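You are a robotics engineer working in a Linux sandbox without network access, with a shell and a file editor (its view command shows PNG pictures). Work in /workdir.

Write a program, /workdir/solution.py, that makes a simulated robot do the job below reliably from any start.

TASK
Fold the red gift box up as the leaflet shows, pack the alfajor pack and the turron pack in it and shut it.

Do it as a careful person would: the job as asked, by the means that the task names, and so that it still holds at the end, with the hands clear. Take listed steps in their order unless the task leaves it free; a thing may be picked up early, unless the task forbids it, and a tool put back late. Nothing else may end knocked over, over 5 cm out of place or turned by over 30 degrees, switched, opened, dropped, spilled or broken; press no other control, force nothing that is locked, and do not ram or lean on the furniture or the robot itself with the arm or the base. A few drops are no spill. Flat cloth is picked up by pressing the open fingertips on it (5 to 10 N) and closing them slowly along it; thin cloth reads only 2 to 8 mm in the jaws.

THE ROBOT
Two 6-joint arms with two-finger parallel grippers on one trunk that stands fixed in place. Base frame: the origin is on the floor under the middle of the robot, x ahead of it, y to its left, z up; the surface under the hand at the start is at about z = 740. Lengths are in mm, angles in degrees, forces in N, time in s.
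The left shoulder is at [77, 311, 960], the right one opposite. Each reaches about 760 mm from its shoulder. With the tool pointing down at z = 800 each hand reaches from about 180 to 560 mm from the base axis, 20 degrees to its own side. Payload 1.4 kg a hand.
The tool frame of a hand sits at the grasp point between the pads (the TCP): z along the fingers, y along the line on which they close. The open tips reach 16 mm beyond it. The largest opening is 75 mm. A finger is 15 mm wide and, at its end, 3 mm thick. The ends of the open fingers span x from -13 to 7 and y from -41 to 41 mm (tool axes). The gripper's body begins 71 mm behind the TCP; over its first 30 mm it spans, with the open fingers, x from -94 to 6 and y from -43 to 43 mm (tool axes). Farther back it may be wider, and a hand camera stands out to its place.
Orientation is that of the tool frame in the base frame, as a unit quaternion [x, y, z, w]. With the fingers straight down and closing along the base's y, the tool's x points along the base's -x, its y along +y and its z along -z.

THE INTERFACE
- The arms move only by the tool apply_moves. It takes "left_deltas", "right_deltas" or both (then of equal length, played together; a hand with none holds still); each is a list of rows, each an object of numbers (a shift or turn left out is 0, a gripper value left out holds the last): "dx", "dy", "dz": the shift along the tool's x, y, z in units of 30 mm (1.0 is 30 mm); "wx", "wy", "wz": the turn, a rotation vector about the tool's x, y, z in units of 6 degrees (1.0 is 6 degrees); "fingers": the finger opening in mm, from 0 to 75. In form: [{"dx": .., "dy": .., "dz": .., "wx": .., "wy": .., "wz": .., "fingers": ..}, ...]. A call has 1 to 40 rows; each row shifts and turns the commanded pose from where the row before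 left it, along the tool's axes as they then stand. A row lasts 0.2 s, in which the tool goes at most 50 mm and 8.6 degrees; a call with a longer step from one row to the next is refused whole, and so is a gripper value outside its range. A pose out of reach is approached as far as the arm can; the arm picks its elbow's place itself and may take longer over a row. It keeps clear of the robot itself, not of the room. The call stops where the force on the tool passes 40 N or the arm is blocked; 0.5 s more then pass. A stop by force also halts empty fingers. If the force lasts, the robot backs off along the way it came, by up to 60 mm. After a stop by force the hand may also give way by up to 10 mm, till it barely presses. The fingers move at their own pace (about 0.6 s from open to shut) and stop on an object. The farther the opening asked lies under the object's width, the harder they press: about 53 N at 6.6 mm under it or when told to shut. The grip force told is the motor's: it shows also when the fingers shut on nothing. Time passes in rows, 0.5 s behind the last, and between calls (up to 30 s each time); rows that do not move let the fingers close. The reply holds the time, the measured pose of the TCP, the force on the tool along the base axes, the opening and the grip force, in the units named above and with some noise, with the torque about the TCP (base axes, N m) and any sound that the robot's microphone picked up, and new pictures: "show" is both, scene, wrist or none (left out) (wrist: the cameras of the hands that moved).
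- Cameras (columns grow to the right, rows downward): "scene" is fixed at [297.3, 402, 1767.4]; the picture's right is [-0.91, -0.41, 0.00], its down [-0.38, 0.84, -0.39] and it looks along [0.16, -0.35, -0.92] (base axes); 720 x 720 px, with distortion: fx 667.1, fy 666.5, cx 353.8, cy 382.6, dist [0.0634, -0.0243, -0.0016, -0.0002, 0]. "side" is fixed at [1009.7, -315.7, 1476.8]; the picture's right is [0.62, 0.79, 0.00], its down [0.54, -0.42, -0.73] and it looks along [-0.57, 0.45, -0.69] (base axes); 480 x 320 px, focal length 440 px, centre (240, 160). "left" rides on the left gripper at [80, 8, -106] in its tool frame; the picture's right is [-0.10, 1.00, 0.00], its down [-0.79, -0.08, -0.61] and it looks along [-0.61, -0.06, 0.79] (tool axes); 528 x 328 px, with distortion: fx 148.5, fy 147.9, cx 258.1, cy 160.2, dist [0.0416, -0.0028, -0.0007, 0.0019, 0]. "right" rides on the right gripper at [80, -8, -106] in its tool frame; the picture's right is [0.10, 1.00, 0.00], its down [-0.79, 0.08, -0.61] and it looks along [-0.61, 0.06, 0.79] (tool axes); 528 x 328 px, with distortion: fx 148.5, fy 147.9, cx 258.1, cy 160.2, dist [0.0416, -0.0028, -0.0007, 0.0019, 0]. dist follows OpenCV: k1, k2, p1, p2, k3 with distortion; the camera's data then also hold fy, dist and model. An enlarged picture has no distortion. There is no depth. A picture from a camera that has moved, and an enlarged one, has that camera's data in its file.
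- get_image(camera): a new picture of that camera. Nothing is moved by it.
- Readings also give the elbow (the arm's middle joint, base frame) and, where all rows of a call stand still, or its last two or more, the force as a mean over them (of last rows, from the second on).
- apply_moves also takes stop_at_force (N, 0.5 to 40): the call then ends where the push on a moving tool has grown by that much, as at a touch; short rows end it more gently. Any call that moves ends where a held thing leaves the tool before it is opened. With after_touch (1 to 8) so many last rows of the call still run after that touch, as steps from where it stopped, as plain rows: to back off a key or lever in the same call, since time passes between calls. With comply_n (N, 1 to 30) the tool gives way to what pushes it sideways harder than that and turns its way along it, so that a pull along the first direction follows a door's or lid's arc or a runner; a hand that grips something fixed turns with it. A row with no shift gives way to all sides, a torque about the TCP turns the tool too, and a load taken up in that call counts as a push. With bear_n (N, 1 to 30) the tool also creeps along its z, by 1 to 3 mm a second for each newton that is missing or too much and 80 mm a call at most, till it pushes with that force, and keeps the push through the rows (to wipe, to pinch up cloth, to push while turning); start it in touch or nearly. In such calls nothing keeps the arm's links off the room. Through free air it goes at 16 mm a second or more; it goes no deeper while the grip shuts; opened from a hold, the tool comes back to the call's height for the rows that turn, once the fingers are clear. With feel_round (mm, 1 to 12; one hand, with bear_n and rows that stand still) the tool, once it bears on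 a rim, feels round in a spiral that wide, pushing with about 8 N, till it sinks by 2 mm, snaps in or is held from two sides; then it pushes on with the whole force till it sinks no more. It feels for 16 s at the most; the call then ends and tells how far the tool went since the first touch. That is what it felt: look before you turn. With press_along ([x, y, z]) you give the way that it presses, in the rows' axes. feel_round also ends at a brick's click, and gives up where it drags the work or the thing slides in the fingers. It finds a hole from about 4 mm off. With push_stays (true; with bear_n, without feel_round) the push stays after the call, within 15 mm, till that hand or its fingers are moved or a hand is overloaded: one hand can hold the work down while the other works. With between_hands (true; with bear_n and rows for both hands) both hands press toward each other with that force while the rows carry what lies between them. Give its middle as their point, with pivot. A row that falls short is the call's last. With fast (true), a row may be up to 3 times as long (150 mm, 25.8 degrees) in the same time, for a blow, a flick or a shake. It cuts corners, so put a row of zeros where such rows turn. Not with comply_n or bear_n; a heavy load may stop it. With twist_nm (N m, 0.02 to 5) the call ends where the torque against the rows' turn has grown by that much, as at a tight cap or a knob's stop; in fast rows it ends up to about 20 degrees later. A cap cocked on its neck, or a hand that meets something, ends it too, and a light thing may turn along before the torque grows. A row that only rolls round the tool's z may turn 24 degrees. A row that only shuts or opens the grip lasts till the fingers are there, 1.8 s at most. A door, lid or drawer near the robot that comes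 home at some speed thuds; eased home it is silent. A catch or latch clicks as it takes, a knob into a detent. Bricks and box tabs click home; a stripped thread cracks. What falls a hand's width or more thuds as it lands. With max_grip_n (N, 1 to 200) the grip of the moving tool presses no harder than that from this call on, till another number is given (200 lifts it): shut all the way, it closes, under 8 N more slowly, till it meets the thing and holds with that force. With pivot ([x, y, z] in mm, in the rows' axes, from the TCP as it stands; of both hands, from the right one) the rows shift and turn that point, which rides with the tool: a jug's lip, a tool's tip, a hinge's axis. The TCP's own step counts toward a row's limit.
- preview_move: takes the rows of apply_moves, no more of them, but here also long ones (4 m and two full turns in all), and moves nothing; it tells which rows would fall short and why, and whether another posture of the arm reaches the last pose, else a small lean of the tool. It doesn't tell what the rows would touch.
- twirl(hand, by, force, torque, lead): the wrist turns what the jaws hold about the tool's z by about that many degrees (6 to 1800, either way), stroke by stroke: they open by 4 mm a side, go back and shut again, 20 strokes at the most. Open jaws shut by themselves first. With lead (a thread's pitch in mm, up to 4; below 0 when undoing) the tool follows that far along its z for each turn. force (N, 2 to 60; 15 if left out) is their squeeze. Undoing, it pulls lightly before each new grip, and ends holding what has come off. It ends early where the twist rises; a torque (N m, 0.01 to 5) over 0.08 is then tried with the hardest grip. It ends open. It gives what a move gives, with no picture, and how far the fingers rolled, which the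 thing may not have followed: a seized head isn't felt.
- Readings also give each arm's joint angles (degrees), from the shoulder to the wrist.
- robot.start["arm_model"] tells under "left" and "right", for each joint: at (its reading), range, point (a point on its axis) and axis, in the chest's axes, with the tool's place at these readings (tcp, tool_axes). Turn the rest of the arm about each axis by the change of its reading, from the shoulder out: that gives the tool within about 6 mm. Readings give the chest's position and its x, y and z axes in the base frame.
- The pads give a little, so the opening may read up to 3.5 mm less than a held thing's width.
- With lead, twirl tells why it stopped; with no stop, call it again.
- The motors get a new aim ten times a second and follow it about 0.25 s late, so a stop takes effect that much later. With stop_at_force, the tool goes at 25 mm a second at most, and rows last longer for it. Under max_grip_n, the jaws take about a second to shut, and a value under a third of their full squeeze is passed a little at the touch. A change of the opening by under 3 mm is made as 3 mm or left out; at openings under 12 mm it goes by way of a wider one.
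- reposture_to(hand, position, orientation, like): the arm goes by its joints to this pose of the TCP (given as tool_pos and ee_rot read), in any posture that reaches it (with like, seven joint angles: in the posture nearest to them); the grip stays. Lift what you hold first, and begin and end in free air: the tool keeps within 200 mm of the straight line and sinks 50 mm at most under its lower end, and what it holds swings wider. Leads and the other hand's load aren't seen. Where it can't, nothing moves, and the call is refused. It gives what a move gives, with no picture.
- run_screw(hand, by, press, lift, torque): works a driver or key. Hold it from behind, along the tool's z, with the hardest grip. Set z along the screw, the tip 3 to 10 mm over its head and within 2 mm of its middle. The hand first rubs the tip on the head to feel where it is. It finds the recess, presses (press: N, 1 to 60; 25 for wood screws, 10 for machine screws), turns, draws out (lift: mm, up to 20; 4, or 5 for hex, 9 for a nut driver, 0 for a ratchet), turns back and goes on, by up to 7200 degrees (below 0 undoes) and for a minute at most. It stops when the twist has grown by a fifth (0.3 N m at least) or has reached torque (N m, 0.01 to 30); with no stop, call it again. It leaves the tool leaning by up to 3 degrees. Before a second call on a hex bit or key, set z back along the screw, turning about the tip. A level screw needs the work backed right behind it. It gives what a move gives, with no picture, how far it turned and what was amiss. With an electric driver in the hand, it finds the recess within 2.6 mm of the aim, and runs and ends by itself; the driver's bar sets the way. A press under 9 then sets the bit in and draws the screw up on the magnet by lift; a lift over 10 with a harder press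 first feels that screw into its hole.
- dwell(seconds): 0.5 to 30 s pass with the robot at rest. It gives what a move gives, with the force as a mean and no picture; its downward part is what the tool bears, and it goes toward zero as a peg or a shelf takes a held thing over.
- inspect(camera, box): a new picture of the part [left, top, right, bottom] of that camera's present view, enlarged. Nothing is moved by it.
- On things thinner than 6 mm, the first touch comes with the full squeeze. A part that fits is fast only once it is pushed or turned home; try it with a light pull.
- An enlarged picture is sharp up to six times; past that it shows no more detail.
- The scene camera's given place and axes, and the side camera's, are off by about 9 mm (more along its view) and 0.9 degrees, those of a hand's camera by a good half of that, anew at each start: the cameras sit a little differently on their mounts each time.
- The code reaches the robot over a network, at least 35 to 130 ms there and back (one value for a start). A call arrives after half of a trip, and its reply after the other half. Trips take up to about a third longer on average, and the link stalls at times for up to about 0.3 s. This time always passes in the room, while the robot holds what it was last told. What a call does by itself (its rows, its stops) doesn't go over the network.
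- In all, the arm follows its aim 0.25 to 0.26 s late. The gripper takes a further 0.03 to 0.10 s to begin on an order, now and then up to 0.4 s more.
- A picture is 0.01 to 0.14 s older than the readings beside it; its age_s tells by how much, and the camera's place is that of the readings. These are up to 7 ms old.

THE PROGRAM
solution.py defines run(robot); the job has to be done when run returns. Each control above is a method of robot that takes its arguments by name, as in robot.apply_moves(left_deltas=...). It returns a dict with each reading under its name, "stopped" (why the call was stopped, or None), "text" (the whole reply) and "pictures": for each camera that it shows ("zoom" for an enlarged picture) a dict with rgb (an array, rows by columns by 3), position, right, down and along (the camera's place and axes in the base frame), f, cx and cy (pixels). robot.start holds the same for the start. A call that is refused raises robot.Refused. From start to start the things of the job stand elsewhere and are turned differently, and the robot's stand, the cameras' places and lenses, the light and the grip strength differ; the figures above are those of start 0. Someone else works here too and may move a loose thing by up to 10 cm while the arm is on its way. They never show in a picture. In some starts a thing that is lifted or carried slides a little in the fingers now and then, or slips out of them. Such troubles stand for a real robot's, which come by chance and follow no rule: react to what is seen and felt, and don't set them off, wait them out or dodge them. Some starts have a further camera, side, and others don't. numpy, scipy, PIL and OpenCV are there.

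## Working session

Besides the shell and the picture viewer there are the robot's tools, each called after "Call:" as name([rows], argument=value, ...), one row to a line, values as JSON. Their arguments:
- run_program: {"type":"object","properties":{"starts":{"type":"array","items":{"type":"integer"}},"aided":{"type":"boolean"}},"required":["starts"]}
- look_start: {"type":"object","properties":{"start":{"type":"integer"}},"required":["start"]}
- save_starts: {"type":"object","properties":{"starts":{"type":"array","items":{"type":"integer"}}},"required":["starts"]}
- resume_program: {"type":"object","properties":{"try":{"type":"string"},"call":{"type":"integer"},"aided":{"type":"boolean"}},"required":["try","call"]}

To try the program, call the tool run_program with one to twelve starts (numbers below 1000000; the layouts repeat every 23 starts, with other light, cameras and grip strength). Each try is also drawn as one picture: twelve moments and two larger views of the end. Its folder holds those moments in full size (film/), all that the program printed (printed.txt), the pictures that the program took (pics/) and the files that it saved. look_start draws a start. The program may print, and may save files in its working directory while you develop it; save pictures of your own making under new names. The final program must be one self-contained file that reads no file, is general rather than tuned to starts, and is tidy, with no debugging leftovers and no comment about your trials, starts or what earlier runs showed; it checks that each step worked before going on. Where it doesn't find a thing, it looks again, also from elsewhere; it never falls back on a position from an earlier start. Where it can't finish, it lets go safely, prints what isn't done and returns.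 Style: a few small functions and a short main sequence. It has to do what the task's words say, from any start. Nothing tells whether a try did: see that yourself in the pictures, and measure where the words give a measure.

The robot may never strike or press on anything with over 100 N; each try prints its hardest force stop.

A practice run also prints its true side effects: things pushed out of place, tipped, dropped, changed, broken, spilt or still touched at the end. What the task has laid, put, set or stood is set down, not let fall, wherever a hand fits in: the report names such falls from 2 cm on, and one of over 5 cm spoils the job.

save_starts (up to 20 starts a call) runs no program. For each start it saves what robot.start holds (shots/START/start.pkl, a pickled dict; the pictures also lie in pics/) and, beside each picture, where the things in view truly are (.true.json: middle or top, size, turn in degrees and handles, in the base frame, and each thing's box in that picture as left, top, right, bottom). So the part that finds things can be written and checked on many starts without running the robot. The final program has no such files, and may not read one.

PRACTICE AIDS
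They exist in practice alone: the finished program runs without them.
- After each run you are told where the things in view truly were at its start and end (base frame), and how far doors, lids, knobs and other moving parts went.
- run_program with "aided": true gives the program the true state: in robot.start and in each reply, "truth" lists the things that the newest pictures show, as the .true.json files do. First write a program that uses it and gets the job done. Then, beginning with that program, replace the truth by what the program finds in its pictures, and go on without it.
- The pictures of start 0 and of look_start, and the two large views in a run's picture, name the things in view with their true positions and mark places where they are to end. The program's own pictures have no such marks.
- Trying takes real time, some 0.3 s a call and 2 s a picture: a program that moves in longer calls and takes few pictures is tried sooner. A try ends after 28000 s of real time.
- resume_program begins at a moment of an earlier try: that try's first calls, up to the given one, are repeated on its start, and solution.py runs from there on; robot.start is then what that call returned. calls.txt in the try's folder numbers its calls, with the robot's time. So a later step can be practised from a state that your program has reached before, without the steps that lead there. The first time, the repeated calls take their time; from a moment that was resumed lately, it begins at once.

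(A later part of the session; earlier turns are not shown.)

```bash
cd /workdir && cat src/d_job.py
```

```text
# ---------------------------------------------------------------- keeping track of the box

class Job:
    """The robot, and what is known of the box and of the room round it."""

    def __init__(self, robot):
        self.rig = Rig(robot)
        self.box = None
        self.angles = {}
        self.loose = []  # the creases whose angles are measured at each look
        self.near = self.far = self.right = None


def fit_box(views, box, angles, free, spread, reaches):
    """The box's pose and the angles of its free creases that fit the views, and how many edge points agree."""
    def state(x):
        return box @ pose((x[0], x[1], 0), x[2] * Z), {**angles, **dict(zip(free, x[3:]))}

    start = [0, 0, 0] + [angles.get(name, 0) for name in free]
    x, points = fit_edges(views, lambda x: fold(*state(x)), start, np.array([spread, spread, spread / 3] + [15] * len(free)), reaches)
    return *state(x), sum(points)


def locate(job, arms=(), free=()):
    """Look where the box is and how far some creases are bent; returns how far it lay from where it was thought to be."""
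    before, view = job.box, job.rig.scene_view()
    guesses = (before, match_box(view, before, job.angles, yaw_of(before) + np.arange(-88, 89, 4)))
    fits = [fit_box([view], box, match_angles([view], box, job.angles, free), free, 10, (10, 5, 2)) for box in guesses]
    job.box, job.angles, points = fits[fits[1][2] > fits[0][2] + 25]
    dev.log("  scene fit", job.box[:2, 3], round(yaw_of(job.box), 1), [f[2] for f in fits], {k: round(job.angles[k]) for k in free})  #D
    if arms:
        views = [job.rig.hand_view(arm) for arm in arms]
        dev.keep(job, arms, views)  #D
        job.box, job.angles, more = fit_box(views, job.box, job.angles, free, 2, (5, 3, 2))
        points += more
        dev.log("  hand fit", job.box[:2, 3], round(yaw_of(job.box), 1), more, {k: round(job.angles[k]) for k in free})  #D
    if points < 30 and (view.cover(fold(job.box, job.angles)) * view.card).sum() < 0:
        raise Failed("the box is not to be seen")
    return np.linalg.norm(place(before, OUTLINES["floor"]) - place(job.box, OUTLINES["floor"]), axis=1).max()


def within_reach(arm, paths, enough=12):
    """The first of these paths for which the joints have enough room, else the one with the most."""
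    return first_good(paths, arm.room, enough)


def lifted(arm, goal, by):
    """The goal raised, with the hand leaning out from the shoulder where it would not reach otherwise."""
    T = raised(goal.pose, by)
    axis = unit(np.cross(T[:3, 3] - arm.shoulder, Z))
    return within_reach(arm, (Goal(about(T[:3, 3], lean * axis) @ T, goal.fingers) for lean in (0, by / 8, by / 4)), 4)


def route(job, arm, goal):
    """A way up, across and down to the goal that keeps the hand as clear of the box and of the table as its reach allows."""
    frames = fold(on_table(0, 0, 0) if job.box is None else job.box, job.angles)
    card = cKDTree(np.concatenate([place(frames[name], np.linspace(rim[::2, 0], OUTLINES[name].mean(0), 5).reshape(-1, 3)) for name, rim in RIMS.items()]))

    def merit(way):
        if arm.room(way) < 0:
            return -1e9
        stops = [arm.joints(arm.command), *map(arm.aim, way)]
        joints = [q for a, b in zip(stops, stops[1:]) for q in np.linspace(a, b, 2 + int(abs(b - a).max() / 3))[1:]]
        hand = np.concatenate([place(arm.placed(q), HAND) for q in joints])
        gaps = np.minimum(card.query(hand, distance_upper_bound=30)[0], hand[:, 2] - TABLE - 25)
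        return -((30 - gaps).clip(0) ** 2).sum()

    ups = [lifted(arm, Goal(arm.true()), by) for by in (0, 50, 110, 190)]
    downs = [lifted(arm, goal, by) for by in (60, 25, 0, 120, 200)]
    return first_good(([up, down, goal] for down in downs for up in ups), merit, -1)


def go(job, goals):
    job.rig.move({arm: route(job, arm, goal) for arm, goal in goals.items()}, FAST)


def park(job, *arms):
    go(job, {arm: arm.parked(job.rig.scene_pose[:3, 3]) for arm in arms})


def survey(job):
    """Find the blank and the bare table round it."""
    rig = job.rig
    rig.scene_pose = rig.picture("scene").pose
    park(job, *rig.arms)
    view = rig.scene_view()
    job.box = find_blank(view)
    rig.scene_pose = view.pose
    job.near, job.far, job.right = free_room(view, job.box)
    dev.log("box", job.box[:2, 3], round(yaw_of(job.box)), "room", job.near, job.far, job.right)  #D


def viewpoint(arm, target, forward, sideways, spin):
    """A pose from which the hand's camera sees the target; the leans and the spin count from the way out of the shoulder."""
    out = unit((target - arm.shoulder) * (1, 1, 0))
    T = pose(turn=arm.side * sideways * out + forward * np.cross(out, Z)) @ pose(turn=arm.side * spin * Z) @ tool((0, 0, 0), -Z, out)
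    sight = T[:3, :3] @ (-0.6, 0, 0.8)
    T[:3, 3] = target + 120 * Z - 130 * sight * (1, 1, 0)
    return within_reach(arm, [Goal(pose(-back * out) @ T, 75) for back in range(0, 400, 20)], 6)


def calibrate(job, arm):
    """Work out an arm's errors from its camera's views of the flat blank."""
    rig, shots = job.rig, []
    for lean in ((0, 0, 0), (0, -38, -10), (20, -30, -70), (30, 0, -40), (25, 15, 30), (0, 25, 85), (-5, -15, 50)):
        goal = viewpoint(arm, np.maximum(place(job.box, (0, 50, 0)), (430, 0, 0)), *lean)
        rig.move({arm: [goal, goal]}, FAST)
        view = rig.picture(arm.name)
        shots.append((view, arm.read, view.pose))
    park(job, arm)
    if locate(job) > 2:
        return False
    frames = fold(job.box, {})

    def model(errors):
        arm.errors = errors
        for view, read, stated in shots:
            view.pose = camera_pose(arm, read, stated)
        return frames

    arm.errors, points = fit_edges([shot[0] for shot in shots], model, np.zeros(18), ERROR_SIZES, (28, 20, 12, 6, 3, 2))
    dev.log("calibrated", arm.name, arm.errors, points)  #D
    return min(points) > 50


def learn_arms(job):
    for arm in job.rig.arms:
        if not any(calibrate(job, arm) for _ in range(3)):
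            raise Failed(f"the {arm.name} hand's camera does not agree with the arm")


# ---------------------------------------------------------------- sliding the flat blank

HUB = np.array([0, 52, 0])  # the blank lies within 252 mm of this point
SPOTS = [(s * x, y, 0) for s in (-1, 1) for x, y in ((196, 0), (126, 0), (116, -90), (116, 90), (108, 190), (45, 267), (55, -92), (45, 180))]


def pressing(arm, point, force):
    """The shut fingertips on the card at this point, leaning as the reach asks."""
    out = (point - arm.shoulder) * (1, 1, 0)
    lean = np.interp(np.linalg.norm(out), (400, 640), (0, 45))
    return Goal(resting(tool(point, sin(lean) * unit(out) - cos(lean) * Z, out), 0, CARD), 0, force)


def press(job, goals):
    """Set the fingertips down and press, in stages; where they come to rest tells how far off each arm's height is."""
    for _ in range(3):
        drops = np.array([arm.drop for arm in goals])
        job.rig.move({arm: [Goal(raised(goal.pose, height), goal.fingers) for height in (6, 0)] for arm, goal in goals.items()}, 10)
        for share in (0.4, 0.8, 1):
            job.rig.move({arm: [goal._replace(force=share * goal.force)] for arm, goal in goals.items()})
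            for arm, goal in goals.items():
                arm.drop += (place(arm.true(force=arm.force), 16 * Z) - place(goal.pose, 16 * Z))[2]
        dev.log("  drop", [round(arm.drop, 1) for arm in goals])  #D
        if abs(drops - [arm.drop for arm in goals]).max() < 4:
            return


def slide_course(job, target):
    """Poses for the blank: to where it has room to turn, round, and on to the target."""
    start, turn = job.box, wrap(yaw_of(target) - yaw_of(job.box))
    hub = place(target, HUB)
    if abs(turn) > 25:
        hub[:2] = min(hub[0], job.far - 258), max(hub[1], job.right + 258)
    stops = [np.r_[place(start, HUB)[:2], 0], np.r_[hub[:2], 0], np.r_[hub[:2], turn], np.r_[place(target, HUB)[:2], turn]]
    course = [x for a, b in zip(stops, stops[1:]) for x in np.linspace(a, b, 1 + round(abs((b - a) / (20, 20, 6)).max()))[1:]]
    return [start] + [on_table(x, y, yaw_of(start) + yaw) @ pose(-HUB) for x, y, yaw in course]


def best_stroke(job, course):
    """The two spots by which the hands can take the blank farthest along its course, as their tracks."""
    tracks = [np.array([place(box, spot) for box in course]) for spot in SPOTS]

    def can_press(arm, track):
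        reach = np.linalg.norm((track - arm.shoulder)[:, :2], axis=1)
        return (reach > 200) & (reach < 640) & (track[:, 0] > max(job.near + 20, 230))

    def merit(pair):
        left, right = pair
        apart = np.linalg.norm(left[0] - right[0])
        good = can_press(job.rig.left, left) & can_press(job.rig.right, right) & (left[:, 1] - right[:, 1] > 110)
        return int(np.cumprod(good).sum()) * (apart > 290), apart

    pair = max(((left, right) for left in tracks for right in tracks), key=merit)
    return [track[:merit(pair)[0]] for track in pair]


def slide_blank(job, target):
    """Slide the flat blank to the target under the fingertips of both hands."""
    rig = job.rig
    for _ in range(8):
        locate(job)
        course = slide_course(job, target)
        if is_near(job.box, target, 26):
            return
        tracks = dict(zip(rig.arms, best_stroke(job, course)))
        count = len(tracks[rig.left])
        dev.log("stroke", count, "of", len(course), [place(inv(job.box), t[:1]) for t in tracks.values()])  #D
        if count < 2:
            break
        go(job, {arm: Goal(raised(pressing(arm, track[0], 0).pose, 25), 0) for arm, track in tracks.items()})
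        if locate(job) < 12:
            press(job, {arm: pressing(arm, track[0], -8 * Z) for arm, track in tracks.items()})
            rig.move({arm: [pressing(arm, b, 4 * unit(b - a) - 8 * Z) for a, b in zip(track, track[1:])] for arm, track in tracks.items()})
            job.box = course[count - 1]
        rig.move({arm: [Goal(raised(arm.true(), height)) for height in (10, 90)] for arm in rig.arms})
    raise Failed("the flat box could not be slid into reach")


def lay_out(job):
    """Lay the blank with its lid to the left, where each hand gets at one of the long walls."""
    slide_blank(job, on_table(min(max(400, job.near + 125), job.far - 245), max(90, job.right + 165), 10))
```

```bash
cd /workdir && cat src/e_fold.py
```

```text
# ---------------------------------------------------------------- bending creases

class Touch(NamedTuple):
    """A fingertip's place in the plane across a crease: out along the flat panel and up from its underside.

    The fingers point in, slope degrees below the flat panel; aside is how far that fingertip lies outside the tool's axis,
    and shift moves it along the crease.
    """
    out: float
    up: float
    slope: float
    force: tuple = (0, 0)
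    fingers: float = 0
    aside: float = 0
    shift: float = 0


def across(job, arm, panel, offset, legs, least=0):
    """Goals for lists of touches, offset along a panel's crease. The hand leans along the crease as little as its reach allows."""
    parent, crease, way, _ = PANELS[panel]
    frame = fold(job.box, job.angles)[parent]
    origin = place(frame, (*crease, 0) + offset * abs(np.cross(Z, way)))
    out, up = frame[:3, :3] @ way, frame[:3, 2]
    side = np.cross(up, out)
    side *= np.sign(side @ (origin - arm.shoulder))
    choices = sorted(product(range(0, 49, 12), range(least, 49, 12)), key=sum)

    def goal(touch, leans):
        lean = np.interp(touch.slope, (20, 50), leans)
        along = -cos(lean) * (cos(touch.slope) * out + sin(touch.slope) * up) + sin(lean) * side
        tip = origin + touch.shift * side + touch.out * out + (touch.up + 6 * sin(lean) * sin(touch.slope)) * up
        finger = np.sign(np.cross(side, -up) @ out) * touch.aside
        return Goal(tool(tip, along, side, finger), touch.fingers, touch.force[0] * out + touch.force[1] * up, finger)

    return within_reach(arm, ([[goal(touch, leans) for touch in leg] for leg in legs] for leans in choices))


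def pushing(angle, radius, slope, force=2):
    """The shut fingertips behind a panel that is bent by this angle."""
    return Touch(radius * cos(angle) + 4 * sin(angle), radius * sin(angle) - 4 * cos(angle) + CARD / 2, slope,
                 (-force * sin(angle), force * cos(angle)))


def hover(job, plan, height=50, eyes=()):
    """Bring the hands over the first goals that plan() gives, and follow the box if it is no longer there."""
    for _ in range(3):
        go(job, {arm: lifted(arm, goal, height) for arm, goal in plan().items()})
        if locate(job, eyes, job.loose) < 15:
            return
    raise Failed("the box does not stay in its place")


def let_go(job, arm, height=90):
    T = arm.true()
    job.rig.move({arm: [Goal(raised(T, 8)), Goal(raised(T, height))]})


def pinch_up(job, panel, offset, length, angle=55):
    """Bend a flat panel open with one hand: a fingertip bears down on the crease, the other grips the edge, and the hand tilts."""
    rig, arm, width = job.rig, job.rig.left, length + 10

    def tilted(by, fingers=length - 16, force=22):
        return Touch(-2.5, CARD, 87.5 + by, (0, -force - by / 8), fingers, -max(fingers, length - 3) / 2 - 1.2 - 2 * cos(by))

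    def plan():
        return across(job, arm, panel, offset, [
            [tilted(tilt, width)],
            [tilted(tilt + by) for by in (0, 0, 0, 0.7, 1.4, 2.2, 3, 5, 7)],
            [*map(tilted, np.linspace(11, angle, 10))]])

    for tilt in (1, 0.3, 1.7, 1, 0.3, 1.7):
        hover(job, lambda: {arm: plan()[0][0]}, 30, [arm])
        (down,), *bend = plan()
        press(job, {arm: down})
        for leg in bend:
            if arm.opening > length - 11:
                rig.move({arm: leg}, SLOW, holding=False, max_grip_n=11)
        held, T = arm.opening > length - 11, arm.true(force=arm.force)
        dev.snap(rig, "left")  #D
        rig.move({arm: [Goal(T, width), Goal(raised(T, 20)), Goal(raised(T, 70))]}, max_grip_n=200)
        if held:
            job.angles[panel] = 26
            return
    raise Failed(f"the {panel} slipped off the fingertip")


def crease(job, arm, path, back, seconds=6):
    """Push a panel along the path, give its crease time to set, and ease off along the way back."""
    job.rig.move({arm: path}, 15, holding=arm.opening > 1)
    dev.zoom(job.rig, job.box[:3, 3], 260)  #D
    job.rig.wait(seconds)
    job.rig.move({arm: back})


def loosen_front(job):
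    lay_out(job)
    park(job, job.rig.right)
    pinch_up(job, "front", -25, 65)


def loosen_flap(job):
    pinch_up(job, "flap", 0, 57.4)


def raise_back_wall(job):
    """The right hand holds the floor down. The left swings the lid up taut by its flap, then pushes the wall itself over."""
    left, right = job.rig.arms

    def holding():
        return across(job, right, "front", 0, [[Touch(-34, CARD + 2, 46, (0, -16))]])[0][0]

    def by_flap(angle, pull=0, fingers=0, depth=33):
        slope = max(38, angle - 14)
        return Touch(180 * cos(angle) + depth * cos(slope), 180 * sin(angle) + depth * sin(slope) + CARD / 2, slope,
                     (pull * cos(angle), pull * sin(angle)), fingers)

    def plan():
        return across(job, left, "back", 0, [
            [by_flap(0, 0, 44, 70), by_flap(0, 0, 44), by_flap(0)],
            [by_flap(angle, 4.5) for angle in range(5, 106, 10)],
            [by_flap(90, 2), by_flap(75, 1), by_flap(62), by_flap(62, 0, 40), by_flap(60, 0, 40, 80)]])

    hover(job, lambda: {right: holding(), left: plan()[0][0]})
    press(job, {right: holding()})
    grip, swing, back = plan()
    job.rig.move({left: grip})
    if left.opening < 1:
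        raise Failed("the flap is not between the fingers")
    crease(job, left, swing, back, 3)
    arc = [pushing(angle, 55, slope, 3) for angle, slope in ((50, 14), (65, 20), (80, 32), (95, 44), (110, 48), (125, 52), (140, 55))]
    under, push, back = across(job, left, "back", 0, [
        [Touch(215, 165, 35), Touch(150, 85, 15), Touch(60, 40, 14)], arc, arc[-2:2:-1] + [Touch(20, 58, 40), Touch(150, 110, 50)]])
    job.rig.move({left: under})
    crease(job, left, push, back)
    job.angles.update(back=80, flap=0)
    job.loose = ["back"]
    locate(job, free=["back", "lid", "flap"])
    let_go(job, right)
    if job.angles["back"] < 60:
        raise Failed("the back wall does not stand")


def raise_front_wall(job):
    left, right = job.rig.arms

    def holding():
        return Goal(resting(job.box @ tool((-25, 21, 0), (sin(18), 0, -cos(18)), X), 0, CARD), 0, -14 * Z)

    arc = [pushing(angle, 52, 48, 1 + angle / 50) for angle in range(20, 141, 15)]
    above, push, back = across(job, right, "front", -25, [
        [Touch(80, 60, 48)], [Touch(80, 35, 48), Touch(77, 5, 48), Touch(54, 5, 48)] + arc, arc[-3:2:-2] + [Touch(60, 70, 48)]])
    job.rig.move({left: [Goal(job.box @ tool(tip, X - Z, X)) for tip in ((30, 230, 260), (30, 0, 260))]}, FAST)
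    job.rig.move({left: [Goal(raised(holding().pose, 30))], right: above}, FAST)
    press(job, {left: holding()})
    crease(job, right, push, back)
    job.angles["front"] = 79
    locate(job, free=["front"])
    if job.angles["front"] < 55:
        raise Failed("the front wall does not stand")
    job.angles["front"] = 79
    let_go(job, left, 200)
    park(job, right)


# ---------------------------------------------------------------- ears and side walls

def outward(arm):
    """The side of the box, along its x, that is this arm's once the lid stands away from the robot."""
    return -arm.side


def by_front_wall(job, course, seconds=0):
    """Grip the front wall with the left hand and take the box along the two lists of poses that course() gives, resting between them."""
    arm = job.rig.left

    def legs(lean):
        grip = fold(np.eye(4), job.angles)["front"] @ tool((-24, -90, CARD / 2), (sin(lean), cos(lean), 0), X)
        there, back = course()
        end = (there + back)[-1]
        return [[Goal(job.box @ grip @ pose(-55 * Z), 54), Goal(job.box @ grip, 54), Goal(job.box @ grip, 0)],
                [Goal(box @ grip, 0) for box in there],
                [Goal(box @ grip, 0) for box in back]
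                + [Goal(end @ grip, 30), Goal(end @ grip @ pose(-52 * Z), 30), Goal(end @ pose(-40 * Y) @ grip @ pose(-68 * Z), 30)]]

    def plan():
        return within_reach(arm, map(legs, (0, 15, 30, 45, -15)))

    hover(job, lambda: {arm: plan()[0][0]}, 0, [arm])
    (grip, there, back), end = plan(), sum(course(), [])[-1]
    job.rig.move({arm: grip})
    if arm.opening < 1:
        raise Failed("the front wall is not between the fingers")
    crease(job, arm, there, back, seconds)
    job.box = end


def sliding(start, target):
    turn = wrap(yaw_of(target) - yaw_of(start))
    return [on_table(*(start + k * (target - start))[:2, 3], yaw_of(start) + k * turn) for k in np.linspace(0, 1, 8)]


def rolling(box, side):
    """Poses that tip the box onto a flat side wall, which bends that wall's crease, and poses that set it back."""
    poses = [box @ about((side * 93.2, 0, 0), side * angle * Y) for angle in range(0, 61, 10)]
    return poses, poses[::-1]


def station(job, y, room):
    """A place for the box with its lid away from the robot and this much room to the right; moved to the left, it turns to the robot."""
    further = np.clip(job.right + room - y, 0, 125)
    return on_table(min(435, job.far - 215), y + further, further / 14 - 85)


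def bring_to(job, target, slack=20):
    """Slide the standing box to the target, unless it is there."""
    def course():
        aside = on_table(job.box[0, 3], target[1, 3], yaw_of(job.box))
        return sliding(job.box, aside)[1::3] + sliding(aside, target)[1::2], []

    locate(job, [], job.loose)
    if not is_near(job.box, target, slack):
        park(job, *job.rig.arms)
        by_front_wall(job, course, 0.5)
        park(job, job.rig.left)


def sweep(job, arm, wall):
    """Goals for a fingertip to push an ear round by its far end, so that its wall stays put, and goals to leave it."""
    s, ear = outward(arm), f"{arm.name} {wall} ear"

    def legs(slopes, skews):
        def behind(angle, out=0, gap=3, force=1):
            frame = fold(job.box, {**job.angles, ear: angle})[ear]
            tip = place(frame, (s * (np.interp(angle, (10, 50), (138, 134)) + out), PANELS[wall][2][1] * np.interp(angle, (70, 135), (95, 82)), -gap))
            slope, skew = np.interp(angle, (20, 90), slopes), np.interp(angle, (20, 110), skews)
            return Goal(tool(tip, job.box[:3, :3] @ (-s * cos(slope) * cos(skew), cos(slope) * sin(skew), -sin(slope)), Z), 0, force * frame[:3, 2])

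        return ([behind(0, 20, 20, 0), behind(0, 0, 20, 0), behind(0), *map(behind, np.linspace(12, 135, 10))],
                [behind(105), behind(75, 0, 12, 0), behind(60, 5, 50, 0)])

    if wall == "back":
        return within_reach(arm, (legs((38, 38), (skew, skew)) for skew in (32, 42)), 6)
    return within_reach(arm, (legs((45, slope), (first, last)) for last, slope, first in product((10, 20), (45, 56, 66), (10, 20, 30))))


def fold_ears(job, arm, helper):
    """Sweep both ears of the arm's side in, while the helper pins the other side wall to the table."""
    ears = [f"{arm.name} {wall} ear" for wall in ("front", "back")]

    def holding():
        return pressing(helper, place(job.box, (outward(helper) * 185, -10, 0)), -14 * Z)

    bring_to(job, station(job, 130, 245), 30)
    hover(job, lambda: {arm: sweep(job, arm, "front")[0][0], helper: holding()}, 30, [arm])
    press(job, {helper: holding()})
    for wall, ear in zip(("front", "back"), ears):
        crease(job, arm, *sweep(job, arm, wall), 4)
        job.angles[ear] = 77
    job.angles["front"] = 75
    let_go(job, helper, 60)
    job.rig.move({arm: [Goal(raised(sweep(job, arm, "front")[0][0].pose, 30))]})
    locate(job, [arm], ["back"] + ears)
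    let_go(job, arm, 40)
    if min(job.angles[ear] for ear in ears) < 40:
        raise Failed("an ear is not folded in")
    job.angles.update(dict.fromkeys(ears, 77))


def fold_left_ears(job):
    fold_ears(job, job.rig.left, job.rig.right)


def fold_right_ears(job):
    fold_ears(job, job.rig.right, job.rig.left)
    park(job, job.rig.right)


def side_legs(job, arm):
    """Goals to get under a side wall, to push it up and begin to roll it, and to roll its inner wall down inside."""
    def fork(top, roll, reach, force=0):
        """One fingertip behind the outer wall, the other on the inner wall; that and the narrow top are rolled over by these angles."""
        inward = 6.8 * sin(top) + reach * sin(roll) - 1.5 * cos(roll) + 3
        up = 66.6 + 6.8 * cos(top) + reach * cos(roll) + 1.5 * sin(roll)
        low = min(52, up - 0.5)
        span = np.hypot(inward, up - low)
        return Touch(3, low, np.degrees(np.arctan2(inward, up - low)), (0, -force), span, span / 2, np.interp(roll, (30, 90), (0, 32)))

    return across(job, arm, arm.name + " outer", -8, [
        [Touch(148, 40, 35), Touch(135, 33, 35), Touch(102, 34, 33)],
        [Touch(80, 41, 28), Touch(62, 45, 25), pushing(48, 64, 22), pushing(62, 60, 18), pushing(74, 56, 14), pushing(86, 52, 10, 1),
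         Touch(3, 52, 10, (0, 0), 36, 18), *(fork(roll / 2, roll, 57 - roll / 4, 4 * sin(roll) ** 2) for roll in range(15, 91, 15))],
        [fork(70, 90, 22, 4), fork(90, 100, 13, 4), fork(105, 118, 13, 5), fork(105, 138, 20, 4), fork(100, 152, 34, 3), fork(95, 156, 54, 3),
         fork(90, 180, 50)]], 48)


def lock_side(job, arm, roll_in):
    """Roll the inner wall in and squeeze it flat; then, with a light grip, press on its top with the palm till the tabs click."""
    rig, clicks = job.rig, job.rig.clicks

    def astride(height, fingers=0, force=0):
        return Goal(job.box @ tool((outward(arm) * 89.8, 24, height), (0, sin(48), -cos(48)), Y), fingers, -force * Z)

    rig.move({arm: roll_in[:-1]}, SLOW, holding=False, max_grip_n=25)
    dev.snap(rig, "left")  #D
    for _ in range(2):
        if rig.clicks == clicks:
            rig.move({arm: [astride(20)] * 4}, SLOW, holding=False, max_grip_n=200)
            dev.snap(rig, "left")  #D
            rig.move({arm: [astride(20)] * 3}, SLOW, holding=False, max_grip_n=3)
        for force in range(0, 37, 3):
            if rig.clicks > clicks or arm.force[2] > 34:
                break
            rig.move({arm: [astride(15, 0, force)]}, SLOW, holding=False)
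    rig.move({arm: [astride(20), astride(20, 30), astride(20, 30), astride(100, 30)]}, holding=False, max_grip_n=200)
    dev.snap(rig, "left")  #D
    if rig.clicks == clicks:
        raise Failed("the tabs did not click home")
    job.angles.update({f"{arm.name} {part}": 90 for part in ("outer", "top", "inner", "front ear", "back ear")}, back=89, front=89)


def draw_upright(job, *walls):
    """The left hand lays a finger's long edge on the top corner of each wall's left ear and draws it in; it keeps hold of the last.

    Returns the goals by which the hand can leave.
    """
    arm = job.rig.left

    def legs(skew):
        def on_ear(wall, angle, lift=0, force=0):
            side = PANELS[wall][2][1]
            corner = -94, side * (43 + 60.7 * cos(angle) - 30.3 * sin(angle)), CARD / 2 + 60.7 * sin(angle) + 30.3 * cos(angle) + lift
            return Goal(job.box @ tool(corner, (cos(41), skew, -sin(41)), -Z) @ pose((40, 0, 39)), 20, -force * Z)

        def draw(wall, start):
            return [on_ear(wall, start, 14), on_ear(wall, start), *(on_ear(wall, angle, 0, 10) for angle in np.linspace(start, 96, 8))]

        above = [Goal(job.box @ tool((-115, -20, 170), (cos(45), skew, -sin(45)), bulge), 20) for bulge in (Z, -Z)]
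        return [above + [on_ear("front", 80, 25)], *(draw(wall, job.angles[wall]) for wall in walls)]

    above, *draws = within_reach(arm, map(legs, (0.1, 0.2, 0, 0.3, -0.1)), 6)
    job.rig.move({arm: above}, FAST)
    for wall, draw in zip(walls, draws):
        job.rig.move({arm: [Goal(raised(arm.true(), 12)), *draw]}, 12, holding=False)
        dev.snap(job.rig, "left")  #D
        if arm.force[2] < 4:
            raise Failed(f"the finger missed the {wall} wall's ear")
        job.angles[wall] = 80
    return above[1::-1]


def loosen_side(job, arm, target):
    """Take the box to the target and tip it onto the arm's side wall, till that stands off the table."""
    def course():
        over, back = rolling(target, outward(arm))
        return sliding(job.box, target)[1::2] + over, back

    wall = arm.name + " outer"
    for _ in range(3):
        by_front_wall(job, course, 3)
        job.angles[wall] = 29
        locate(job, [], job.loose + [wall])
        if job.angles[wall] > 22:
            return
    raise Failed(f"the {arm.name} side wall does not stand off the table")


def close_right_side(job):
    """The inner wall only clears the ears while the long walls stand upright, which the left hand sees to."""
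    rig = job.rig
    left, right = rig.arms

    def holding(back=0):
        return Goal(resting(job.box @ tool((-20, 0, 0), (sin(36), 0, -cos(36)), X), 0, CARD) @ pose(-back * Z), 0, -14 * Z * (not back))

    bring_to(job, station(job, 130, 245), 30)
    away = draw_upright(job, "back")
    let_go(job, left, 25)
    rig.move({left: away}, FAST)
    loosen_side(job, right, station(job, 130, 245))
    hover(job, lambda: {right: side_legs(job, right)[0][0], left: holding(80)}, 10, [right])
    under, over, roll_in = side_legs(job, right)
    rig.move({right: under})
    press(job, {left: holding()})
    rig.move({right: over}, 12, holding=False)
    dev.zoom(job.rig, job.box[:3, 3], 200)  #D
    rig.move({left: [Goal(raised(holding(back).pose, 6)) for back in (1, 90)]})
    away = draw_upright(job, "front", "back")
    lock_side(job, right, roll_in)
    job.loose = []
    let_go(job, left, 25)
    rig.move({left: away}, FAST)
    park(job, right)


def close_left_side(job):
    """The right hand holds the box by the side that is done."""
    rig = job.rig
    left, right = rig.arms

    def on_wall(height, fingers, force=0):
        return Goal(job.box @ tool((89.8, -12, height), (0, sin(33), -cos(33)), Y), fingers, -force * Z)

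    job.angles.update({"left front ear": 85, "left back ear": 85})
    loosen_side(job, left, station(job, 60, 120))
    hover(job, lambda: {left: side_legs(job, left)[0][0], right: on_wall(80, 40)}, 10, rig.arms)
    under, over, roll_in = side_legs(job, left)
    rig.move({left: under, right: [on_wall(80, 40), on_wall(44, 40), on_wall(44, 0), on_wall(44, 0, 8)]})
    rig.move({left: over}, 12, holding=False)
    lock_side(job, left, roll_in)
    rig.move({right: [on_wall(44, 36), on_wall(130, 36)]})
    park(job, *rig.arms)
    job.loose = ["lid"]
```

```bash
cd /workdir && cat src/f_pack.py src/g_lid.py src/z_main.py
```

```text
# ---------------------------------------------------------------- packing

def find_pack(job, name):
    """A pack's top, as the scene camera has it, or else the right hand's camera from a few places over the table."""
    rig, arm = job.rig, job.rig.right
    score, top = find_label(rig.scene_view(), name, MID_TABLE, 380)
    dev.log("  scene label", name, round(score, 2), top[:3, 3], round(yaw_of(top)))  #D
    for spot in product((400, 530), (-330, -190, -60), [TABLE + 28]):
        if score < SEEN:
            rig.move({arm: [viewpoint(arm, spot + 20 * Z, 10, 0, 0)]}, FAST)
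            score, top = find_label(rig.hand_view(arm), name, pose(spot), 90)
            dev.log("  hand label", name, round(score, 2), top[:3, 3], round(yaw_of(top)))  #D
    if score < SEEN:
        raise Failed(f"the {name} is not to be seen")
    return top


def astride(top, fingers, lift=0, ahead=0):
    """The fingers on both sides of a pack whose top has this pose, pointing down and along its x."""
    return Goal(top @ tool((ahead - 2, 0, lift - 12.5), (sin(38), 0, -cos(38)), X), fingers)


def pick_pack(job, name):
    rig, arm = job.rig, job.rig.right
    top = find_pack(job, name)
    for _ in range(4):
        top = max((top, top @ pose(turn=180 * Z)), key=lambda way: arm.room([astride(way, 72), astride(way, 72, 65, 5)]))
        rig.move({arm: within_reach(arm, ([astride(top, 72, lift, ahead) for lift in (high, 65)] for ahead in (-10, 5, 20) for high in (110, 65)), 3)}, FAST)
        score, seen = find_label(rig.hand_view(arm), name, top, 110)
        dev.log("  close label", name, round(score, 2), seen[:3, 3], round(yaw_of(seen)))  #D
        if score < SEEN:
            raise Failed(f"the {name} is no longer to be seen")
        top, before = seen @ pose(turn=180 * Z * (seen[:3, 0] @ top[:3, 0] < 0)), top
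        if np.linalg.norm(step(before, top), axis=1).max() < 20:
            rig.move({arm: [astride(top, 72, lift) for lift in (30, 0, 0)]})
            rig.move({arm: [astride(top, 0)]}, max_grip_n=20)
            if not 43 < arm.opening < 52:
                raise Failed(f"the {name} is not between the fingers")
            return top
    raise Failed(f"the {name} does not stay in its place")


def packed(job, x):
    """Whether something hides the red floor at this place, where the walls let the scene camera look in."""
    view = job.rig.scene_view()
    eye = place(inv(job.box), view.pose[:3, 3])
    spots = np.array([*product(range(x - 16, x + 17, 4), range(-40, 51, 5), [CARD + 20])], float)
    at_rim = spots + (eye - spots) * 45 / (eye[2] - CARD - 20)
    spots = spots[(abs(at_rim[:, :2]) < (82, 54)).all(1)]
    dev.log("  packed", len(spots), np.percentile(sample(view.warm, view.project(place(job.box, spots))), (25, 50, 75)) * 100)  #D
    return np.median(sample(view.warm, view.project(place(job.box, spots)))) < 0.33


def put_pack(job, name, x):
    """Lay the pack across the box with its end against the back wall, which leaves room for the flap at the front."""
    rig, arm = job.rig, job.rig.right

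    def at(x, y, height, fingers=None):
        return astride(job.box @ pose((x, y, CARD + 20), 90 * Z), fingers, height)

    bring_to(job, station(job, 115, 110))
    top = pick_pack(job, name)
    try:
        rig.move({arm: [astride(top, 0, 40)]})
        locate(job, [], job.loose)
        rig.move({arm: [at(170, -50, 85), at(x, -30, 85)]})
        locate(job, [arm], job.loose)
        rig.move({arm: [at(x, -15, 80), at(x, 8, 73), at(x, 8, 45), at(x, 14, 20), at(x, 13, -1)]}, 15)
    except rig.troubles:
        if arm.opening > 40:
            rig.move({arm: [Goal(resting(arm.true(), 0, 95)), astride(top, 0, 40), astride(top, 0, 5), astride(top, 0)]})
        raise
    rig.move({arm: [at(x, 13, -1, 55), at(x, 13, -1), at(x, 3, 85), at(170, -50, 100)]}, holding=False, max_grip_n=200)
    park(job, arm)
    locate(job, [], job.loose)
    if not packed(job, x):
        raise Failed(f"the {name} is not in its place in the box")


def pack_alfajor(job):
    put_pack(job, "alfajor", -31)


def pack_turron(job):
    put_pack(job, "turron", 31)


# ---------------------------------------------------------------- the lid

def panel_at(job, panel, angle, lid=0):
    return fold(job.box, {**job.angles, "lid": lid, panel: angle})[panel]


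def fold_flap(job):
    arm = job.rig.right

    def on_flap(angle, fingers=0, back=0):
        return Goal(panel_at(job, "flap", angle) @ tool((48 + back, 269, CARD / 2), -X, Y), fingers)

    bring_to(job, station(job, 115, 110))
    hover(job, lambda: {arm: on_flap(0, 50)}, 55, [arm])
    job.rig.move({arm: [Goal(raised(on_flap(0).pose, 45)), on_flap(0, 50), on_flap(0)]})
    if arm.opening < 1:
        raise Failed("the flap is not between the fingers")
    crease(job, arm, [*map(on_flap, range(15, 106, 15))], [on_flap(85), on_flap(62), on_flap(62, 24), on_flap(62, 24, 50)], 5)
    let_go(job, arm, 35)
    job.angles["flap"] = 60


def fold_wings(job):
    """Both at once, so that the box is not turned; they go past the right angle in turns, to keep the wrists apart."""
    rig = job.rig

    def on_wing(arm, angle, fingers=0, lift=0, slope=16):
        s = outward(arm)
        grip = tool((s * 113, 190, CARD / 2), (-s * cos(slope), -sin(slope), 0), Y)
        return Goal(panel_at(job, arm.name + " wing", angle) @ pose(lift * Y) @ grip, fingers)

    def both(*stages, **options):
        rig.move({arm: [on_wing(arm, *stage) for stage in stages] for arm in rig.arms}, **options)

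    bring_to(job, station(job, 115, 110), 16)
    hover(job, lambda: {arm: on_wing(arm, 0, 44, 0, 38) for arm in rig.arms}, 60, rig.arms)
    both((0, 44, 50, 38), (0, 44, 0, 38))
    both((0, 0, 0, 38), max_grip_n=15)
    if min(arm.opening for arm in rig.arms) < 1:
        raise Failed("a wing is not between the fingers")
    both((15, 0, 0, 31), (30, 0, 0, 24), (45, 0, 0, 19), (60,), (78,))
    for ahead in rig.arms:
        rig.move({arm: [on_wing(arm, angle if arm is ahead else 184 - angle) for angle in (92, 106)] for arm in rig.arms})
        dev.zoom(job.rig, job.box[:3, 3], 200)  #D
        rig.wait(4)
    both((75,), (60,), (60, 20), (60, 20, 55, 25), max_grip_n=200)
    job.angles.update({"left wing": 60, "right wing": 60})


def lead_wings_in(job):
    """With a fingertip of each hand behind the lid and the other on a wing, tip the lid till the wings are between the side walls."""
    rig = job.rig

    def fork(arm, out, gap, fingers, lid=0, lift=0):
        s = outward(arm)
        lagging = panel_at(job, "lid", lid) @ about((0, 204, 0), min(0, 48 - lid) * X)
        return Goal(lagging @ tool((s * out, 204 + lift, fingers / 2 - gap), (-s * cos(33), -sin(33), 0), Y), fingers)

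    def forks(*stages):
        rig.move({arm: [fork(arm, *stage) for stage in stages] for arm in rig.arms}, 12, holding=False)

    hover(job, lambda: {arm: fork(arm, 126, 8, 47) for arm in rig.arms}, 45, rig.arms)
    forks((126, 8, 47, 0, 30), (126, 8, 47), (93, 7, 47), (69, 4, 38))
    dev.zoom(job.rig, job.box[:3, 3], 200)  #D
    forks(*((69, 0, 34, lid) for lid in range(9, 46, 9)), (71, 0, 30, 54), (73, 0, 27, 61), (74, 0, 26, 68))
    dev.zoom(job.rig, job.box[:3, 3], 200)  #D
    rig.wait(6)
    forks((73, 0, 27, 58), (71, 4, 34, 46), (105, 8, 42, 42), (115, 8, 42, 25, 70))
    job.angles.update({"lid": 38, "left wing": 87, "right wing": 87})
    job.loose = []
    dev.zoom(job.rig, job.box[:3, 3], 200)  #D


def side_look(job):
    """Measure the lid, which the right hand's camera sees in profile, and its flap."""
    rig, free = job.rig, ["lid", "flap"]
    locate(job)
    go(job, {rig.right: Goal(job.box @ tool((190, 0, 110), (-cos(28), 0.3, -sin(28)), Z), 75)})
    views = [rig.hand_view(rig.right), rig.scene_view()]
    for _ in range(2):
        job.angles = match_angles(views, job.box, job.angles, free)
    job.box, job.angles, points = fit_box(views, job.box, job.angles, free, 4, (7, 4, 2))
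    dev.log("  side look", points, {k: round(job.angles[k]) for k in free})  #D


def shut_lid(job):
    """The left hand backs the box. One finger of the right bends the flap in; the other brings the lid down and presses it home."""
    rig = job.rig
    left, right = rig.arms

    def backing(gap, lift=0):
        return Goal(job.box @ tool((0, 66.5 + gap, 36 + lift), (sin(62), 0, -cos(62)), Y), 0)

    def fork(lid, flap, reach, on_lid=0, on_flap=3, gap=0):
        behind, ahead = pushing(lid - gap, np.interp(flap, (45, 100), (88, 76)), 0, on_lid), pushing(lid + flap, reach, 0, on_flap)
        tip = np.array(ahead[:2]) + 114.8 * np.array([cos(lid), sin(lid)])
        rise, run = tip - behind[:2]
        span = np.hypot(rise, run) - 4
        return Touch(*tip, max(0, np.degrees(np.arctan2(-rise, run))), np.add(behind.force, ahead.force), span, -span / 2 - 2)

    def on_lid(lid, fingers, force):
        return pushing(lid, 76, 6, force)._replace(fingers=fingers, aside=fingers / 2 + 2)

    def plan():
        lid, back = job.angles["lid"], min(job.angles["lid"] - 2, 44)
        return across(job, right, "lid", -10, [
            [fork(lid, 45, 46, 0, 0, 3), *(fork(*stage) for stage in np.linspace((lid, 60, 47, 0, 2, 3), (back, 126, 45, 0, 3, 1), 7))],
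            [fork(*stage) for stage in np.linspace((back + 5, 126, 45, 1.5), (71, 122, 36, 1.5), 7)],
            [fork(73, 106, 30, 1.5, 0), on_lid(75, 50, 2), on_lid(75, 75, 2), on_lid(84, 75, 4), on_lid(92, 75, 9)]], 48)

    side_look(job)
    go(job, {left: backing(30, 50)})
    rig.move({left: [backing(30), backing(10), backing(-6)]}, 15)
    hover(job, lambda: {right: plan()[0][0]}, 30, [right])
    bend, tuck, shut = plan()
    rig.move({right: bend}, 10, holding=False)
    dev.snap(job.rig, "right")  #D
    rig.move({right: tuck[:5]}, SLOW, holding=False)  #D
    dev.snap(job.rig, "right")  #D
    tuck = tuck[5:]  #D
    rig.move({right: tuck}, SLOW, holding=False)
    dev.snap(job.rig, "right")  #D
    rig.move({right: shut}, SLOW, holding=False)
    rig.move({left: [backing(30), backing(40, 70)]})
    rig.wait(4)
    let_go(job, right, 60)
    job.angles.update(lid=90, flap=90)
    park(job, left)
    side_look(job)
    park(job, right)
    dev.zoom(job.rig, job.box[:3, 3], 200)  #D
    if job.angles["lid"] < 77:
        raise Failed("the lid is not shut")


# ---------------------------------------------------------------- the job

def clear_hands(job):
    """Open the hands, draw them back along their fingers and park them, as far as each of these can be done."""
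    rig = job.rig
    with suppress(*rig.troubles):
        rig.move({arm: [Goal(arm.true(), min(75, arm.opening + 15))] for arm in rig.arms}, holding=False, max_grip_n=200)
    for arm in rig.arms:
        with suppress(*rig.troubles):
            rig.move({arm: within_reach(arm, [[Goal(arm.true() @ pose(-back * Z))] for back in (60, 30, 0)], 1)}, holding=False)
        with suppress(*rig.troubles):
            park(job, arm)


def attempt(job, action, tries=3):
    """Do a step, and begin it anew if it goes wrong. Returns what went wrong last, if it never worked."""
    for again in range(tries):
        try:
            if again and job.box is not None:
                locate(job, [], job.loose)
            return action(job)
        except job.rig.troubles as trouble:
            dev.log("FAILED", action.__name__, trouble)  #D
            reason = str(trouble)
            if action.__name__ not in dev.retry: return reason  #D
            clear_hands(job)
    return reason


def run(robot):
    robot = dev.wrap(robot)  #D
    job = Job(robot)
    steps = [("finding the box", survey),
             ("calibrating the arms", learn_arms),
             ("loosening the front wall", loosen_front),
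             ("loosening the tuck flap", loosen_flap),
             ("raising the back wall", raise_back_wall),
             ("raising the front wall", raise_front_wall),
             ("folding the left ears", fold_left_ears),
             ("folding the right ears", fold_right_ears),
             ("closing the right side", close_right_side),
             ("closing the left side", close_left_side),
             ("packing the alfajor", pack_alfajor),
             ("packing the turron", pack_turron),
             ("folding the tuck flap", fold_flap),
             ("folding the wings", fold_wings),
             ("leading the wings in", lead_wings_in),
             ("shutting the lid", shut_lid)]
    steps = dev.begin(job, [(f.__name__, f) for _, f in steps])  #D
    for done, (name, action) in enumerate(steps):
        dev.save(name, job)  #D
        trouble = attempt(job, action)
        if trouble:
            print(f"Stopped while {name}: {trouble}. Not done: {', '.join(name for name, _ in steps[done:])}.")
            return
    dev.save("end", job)  #D
```

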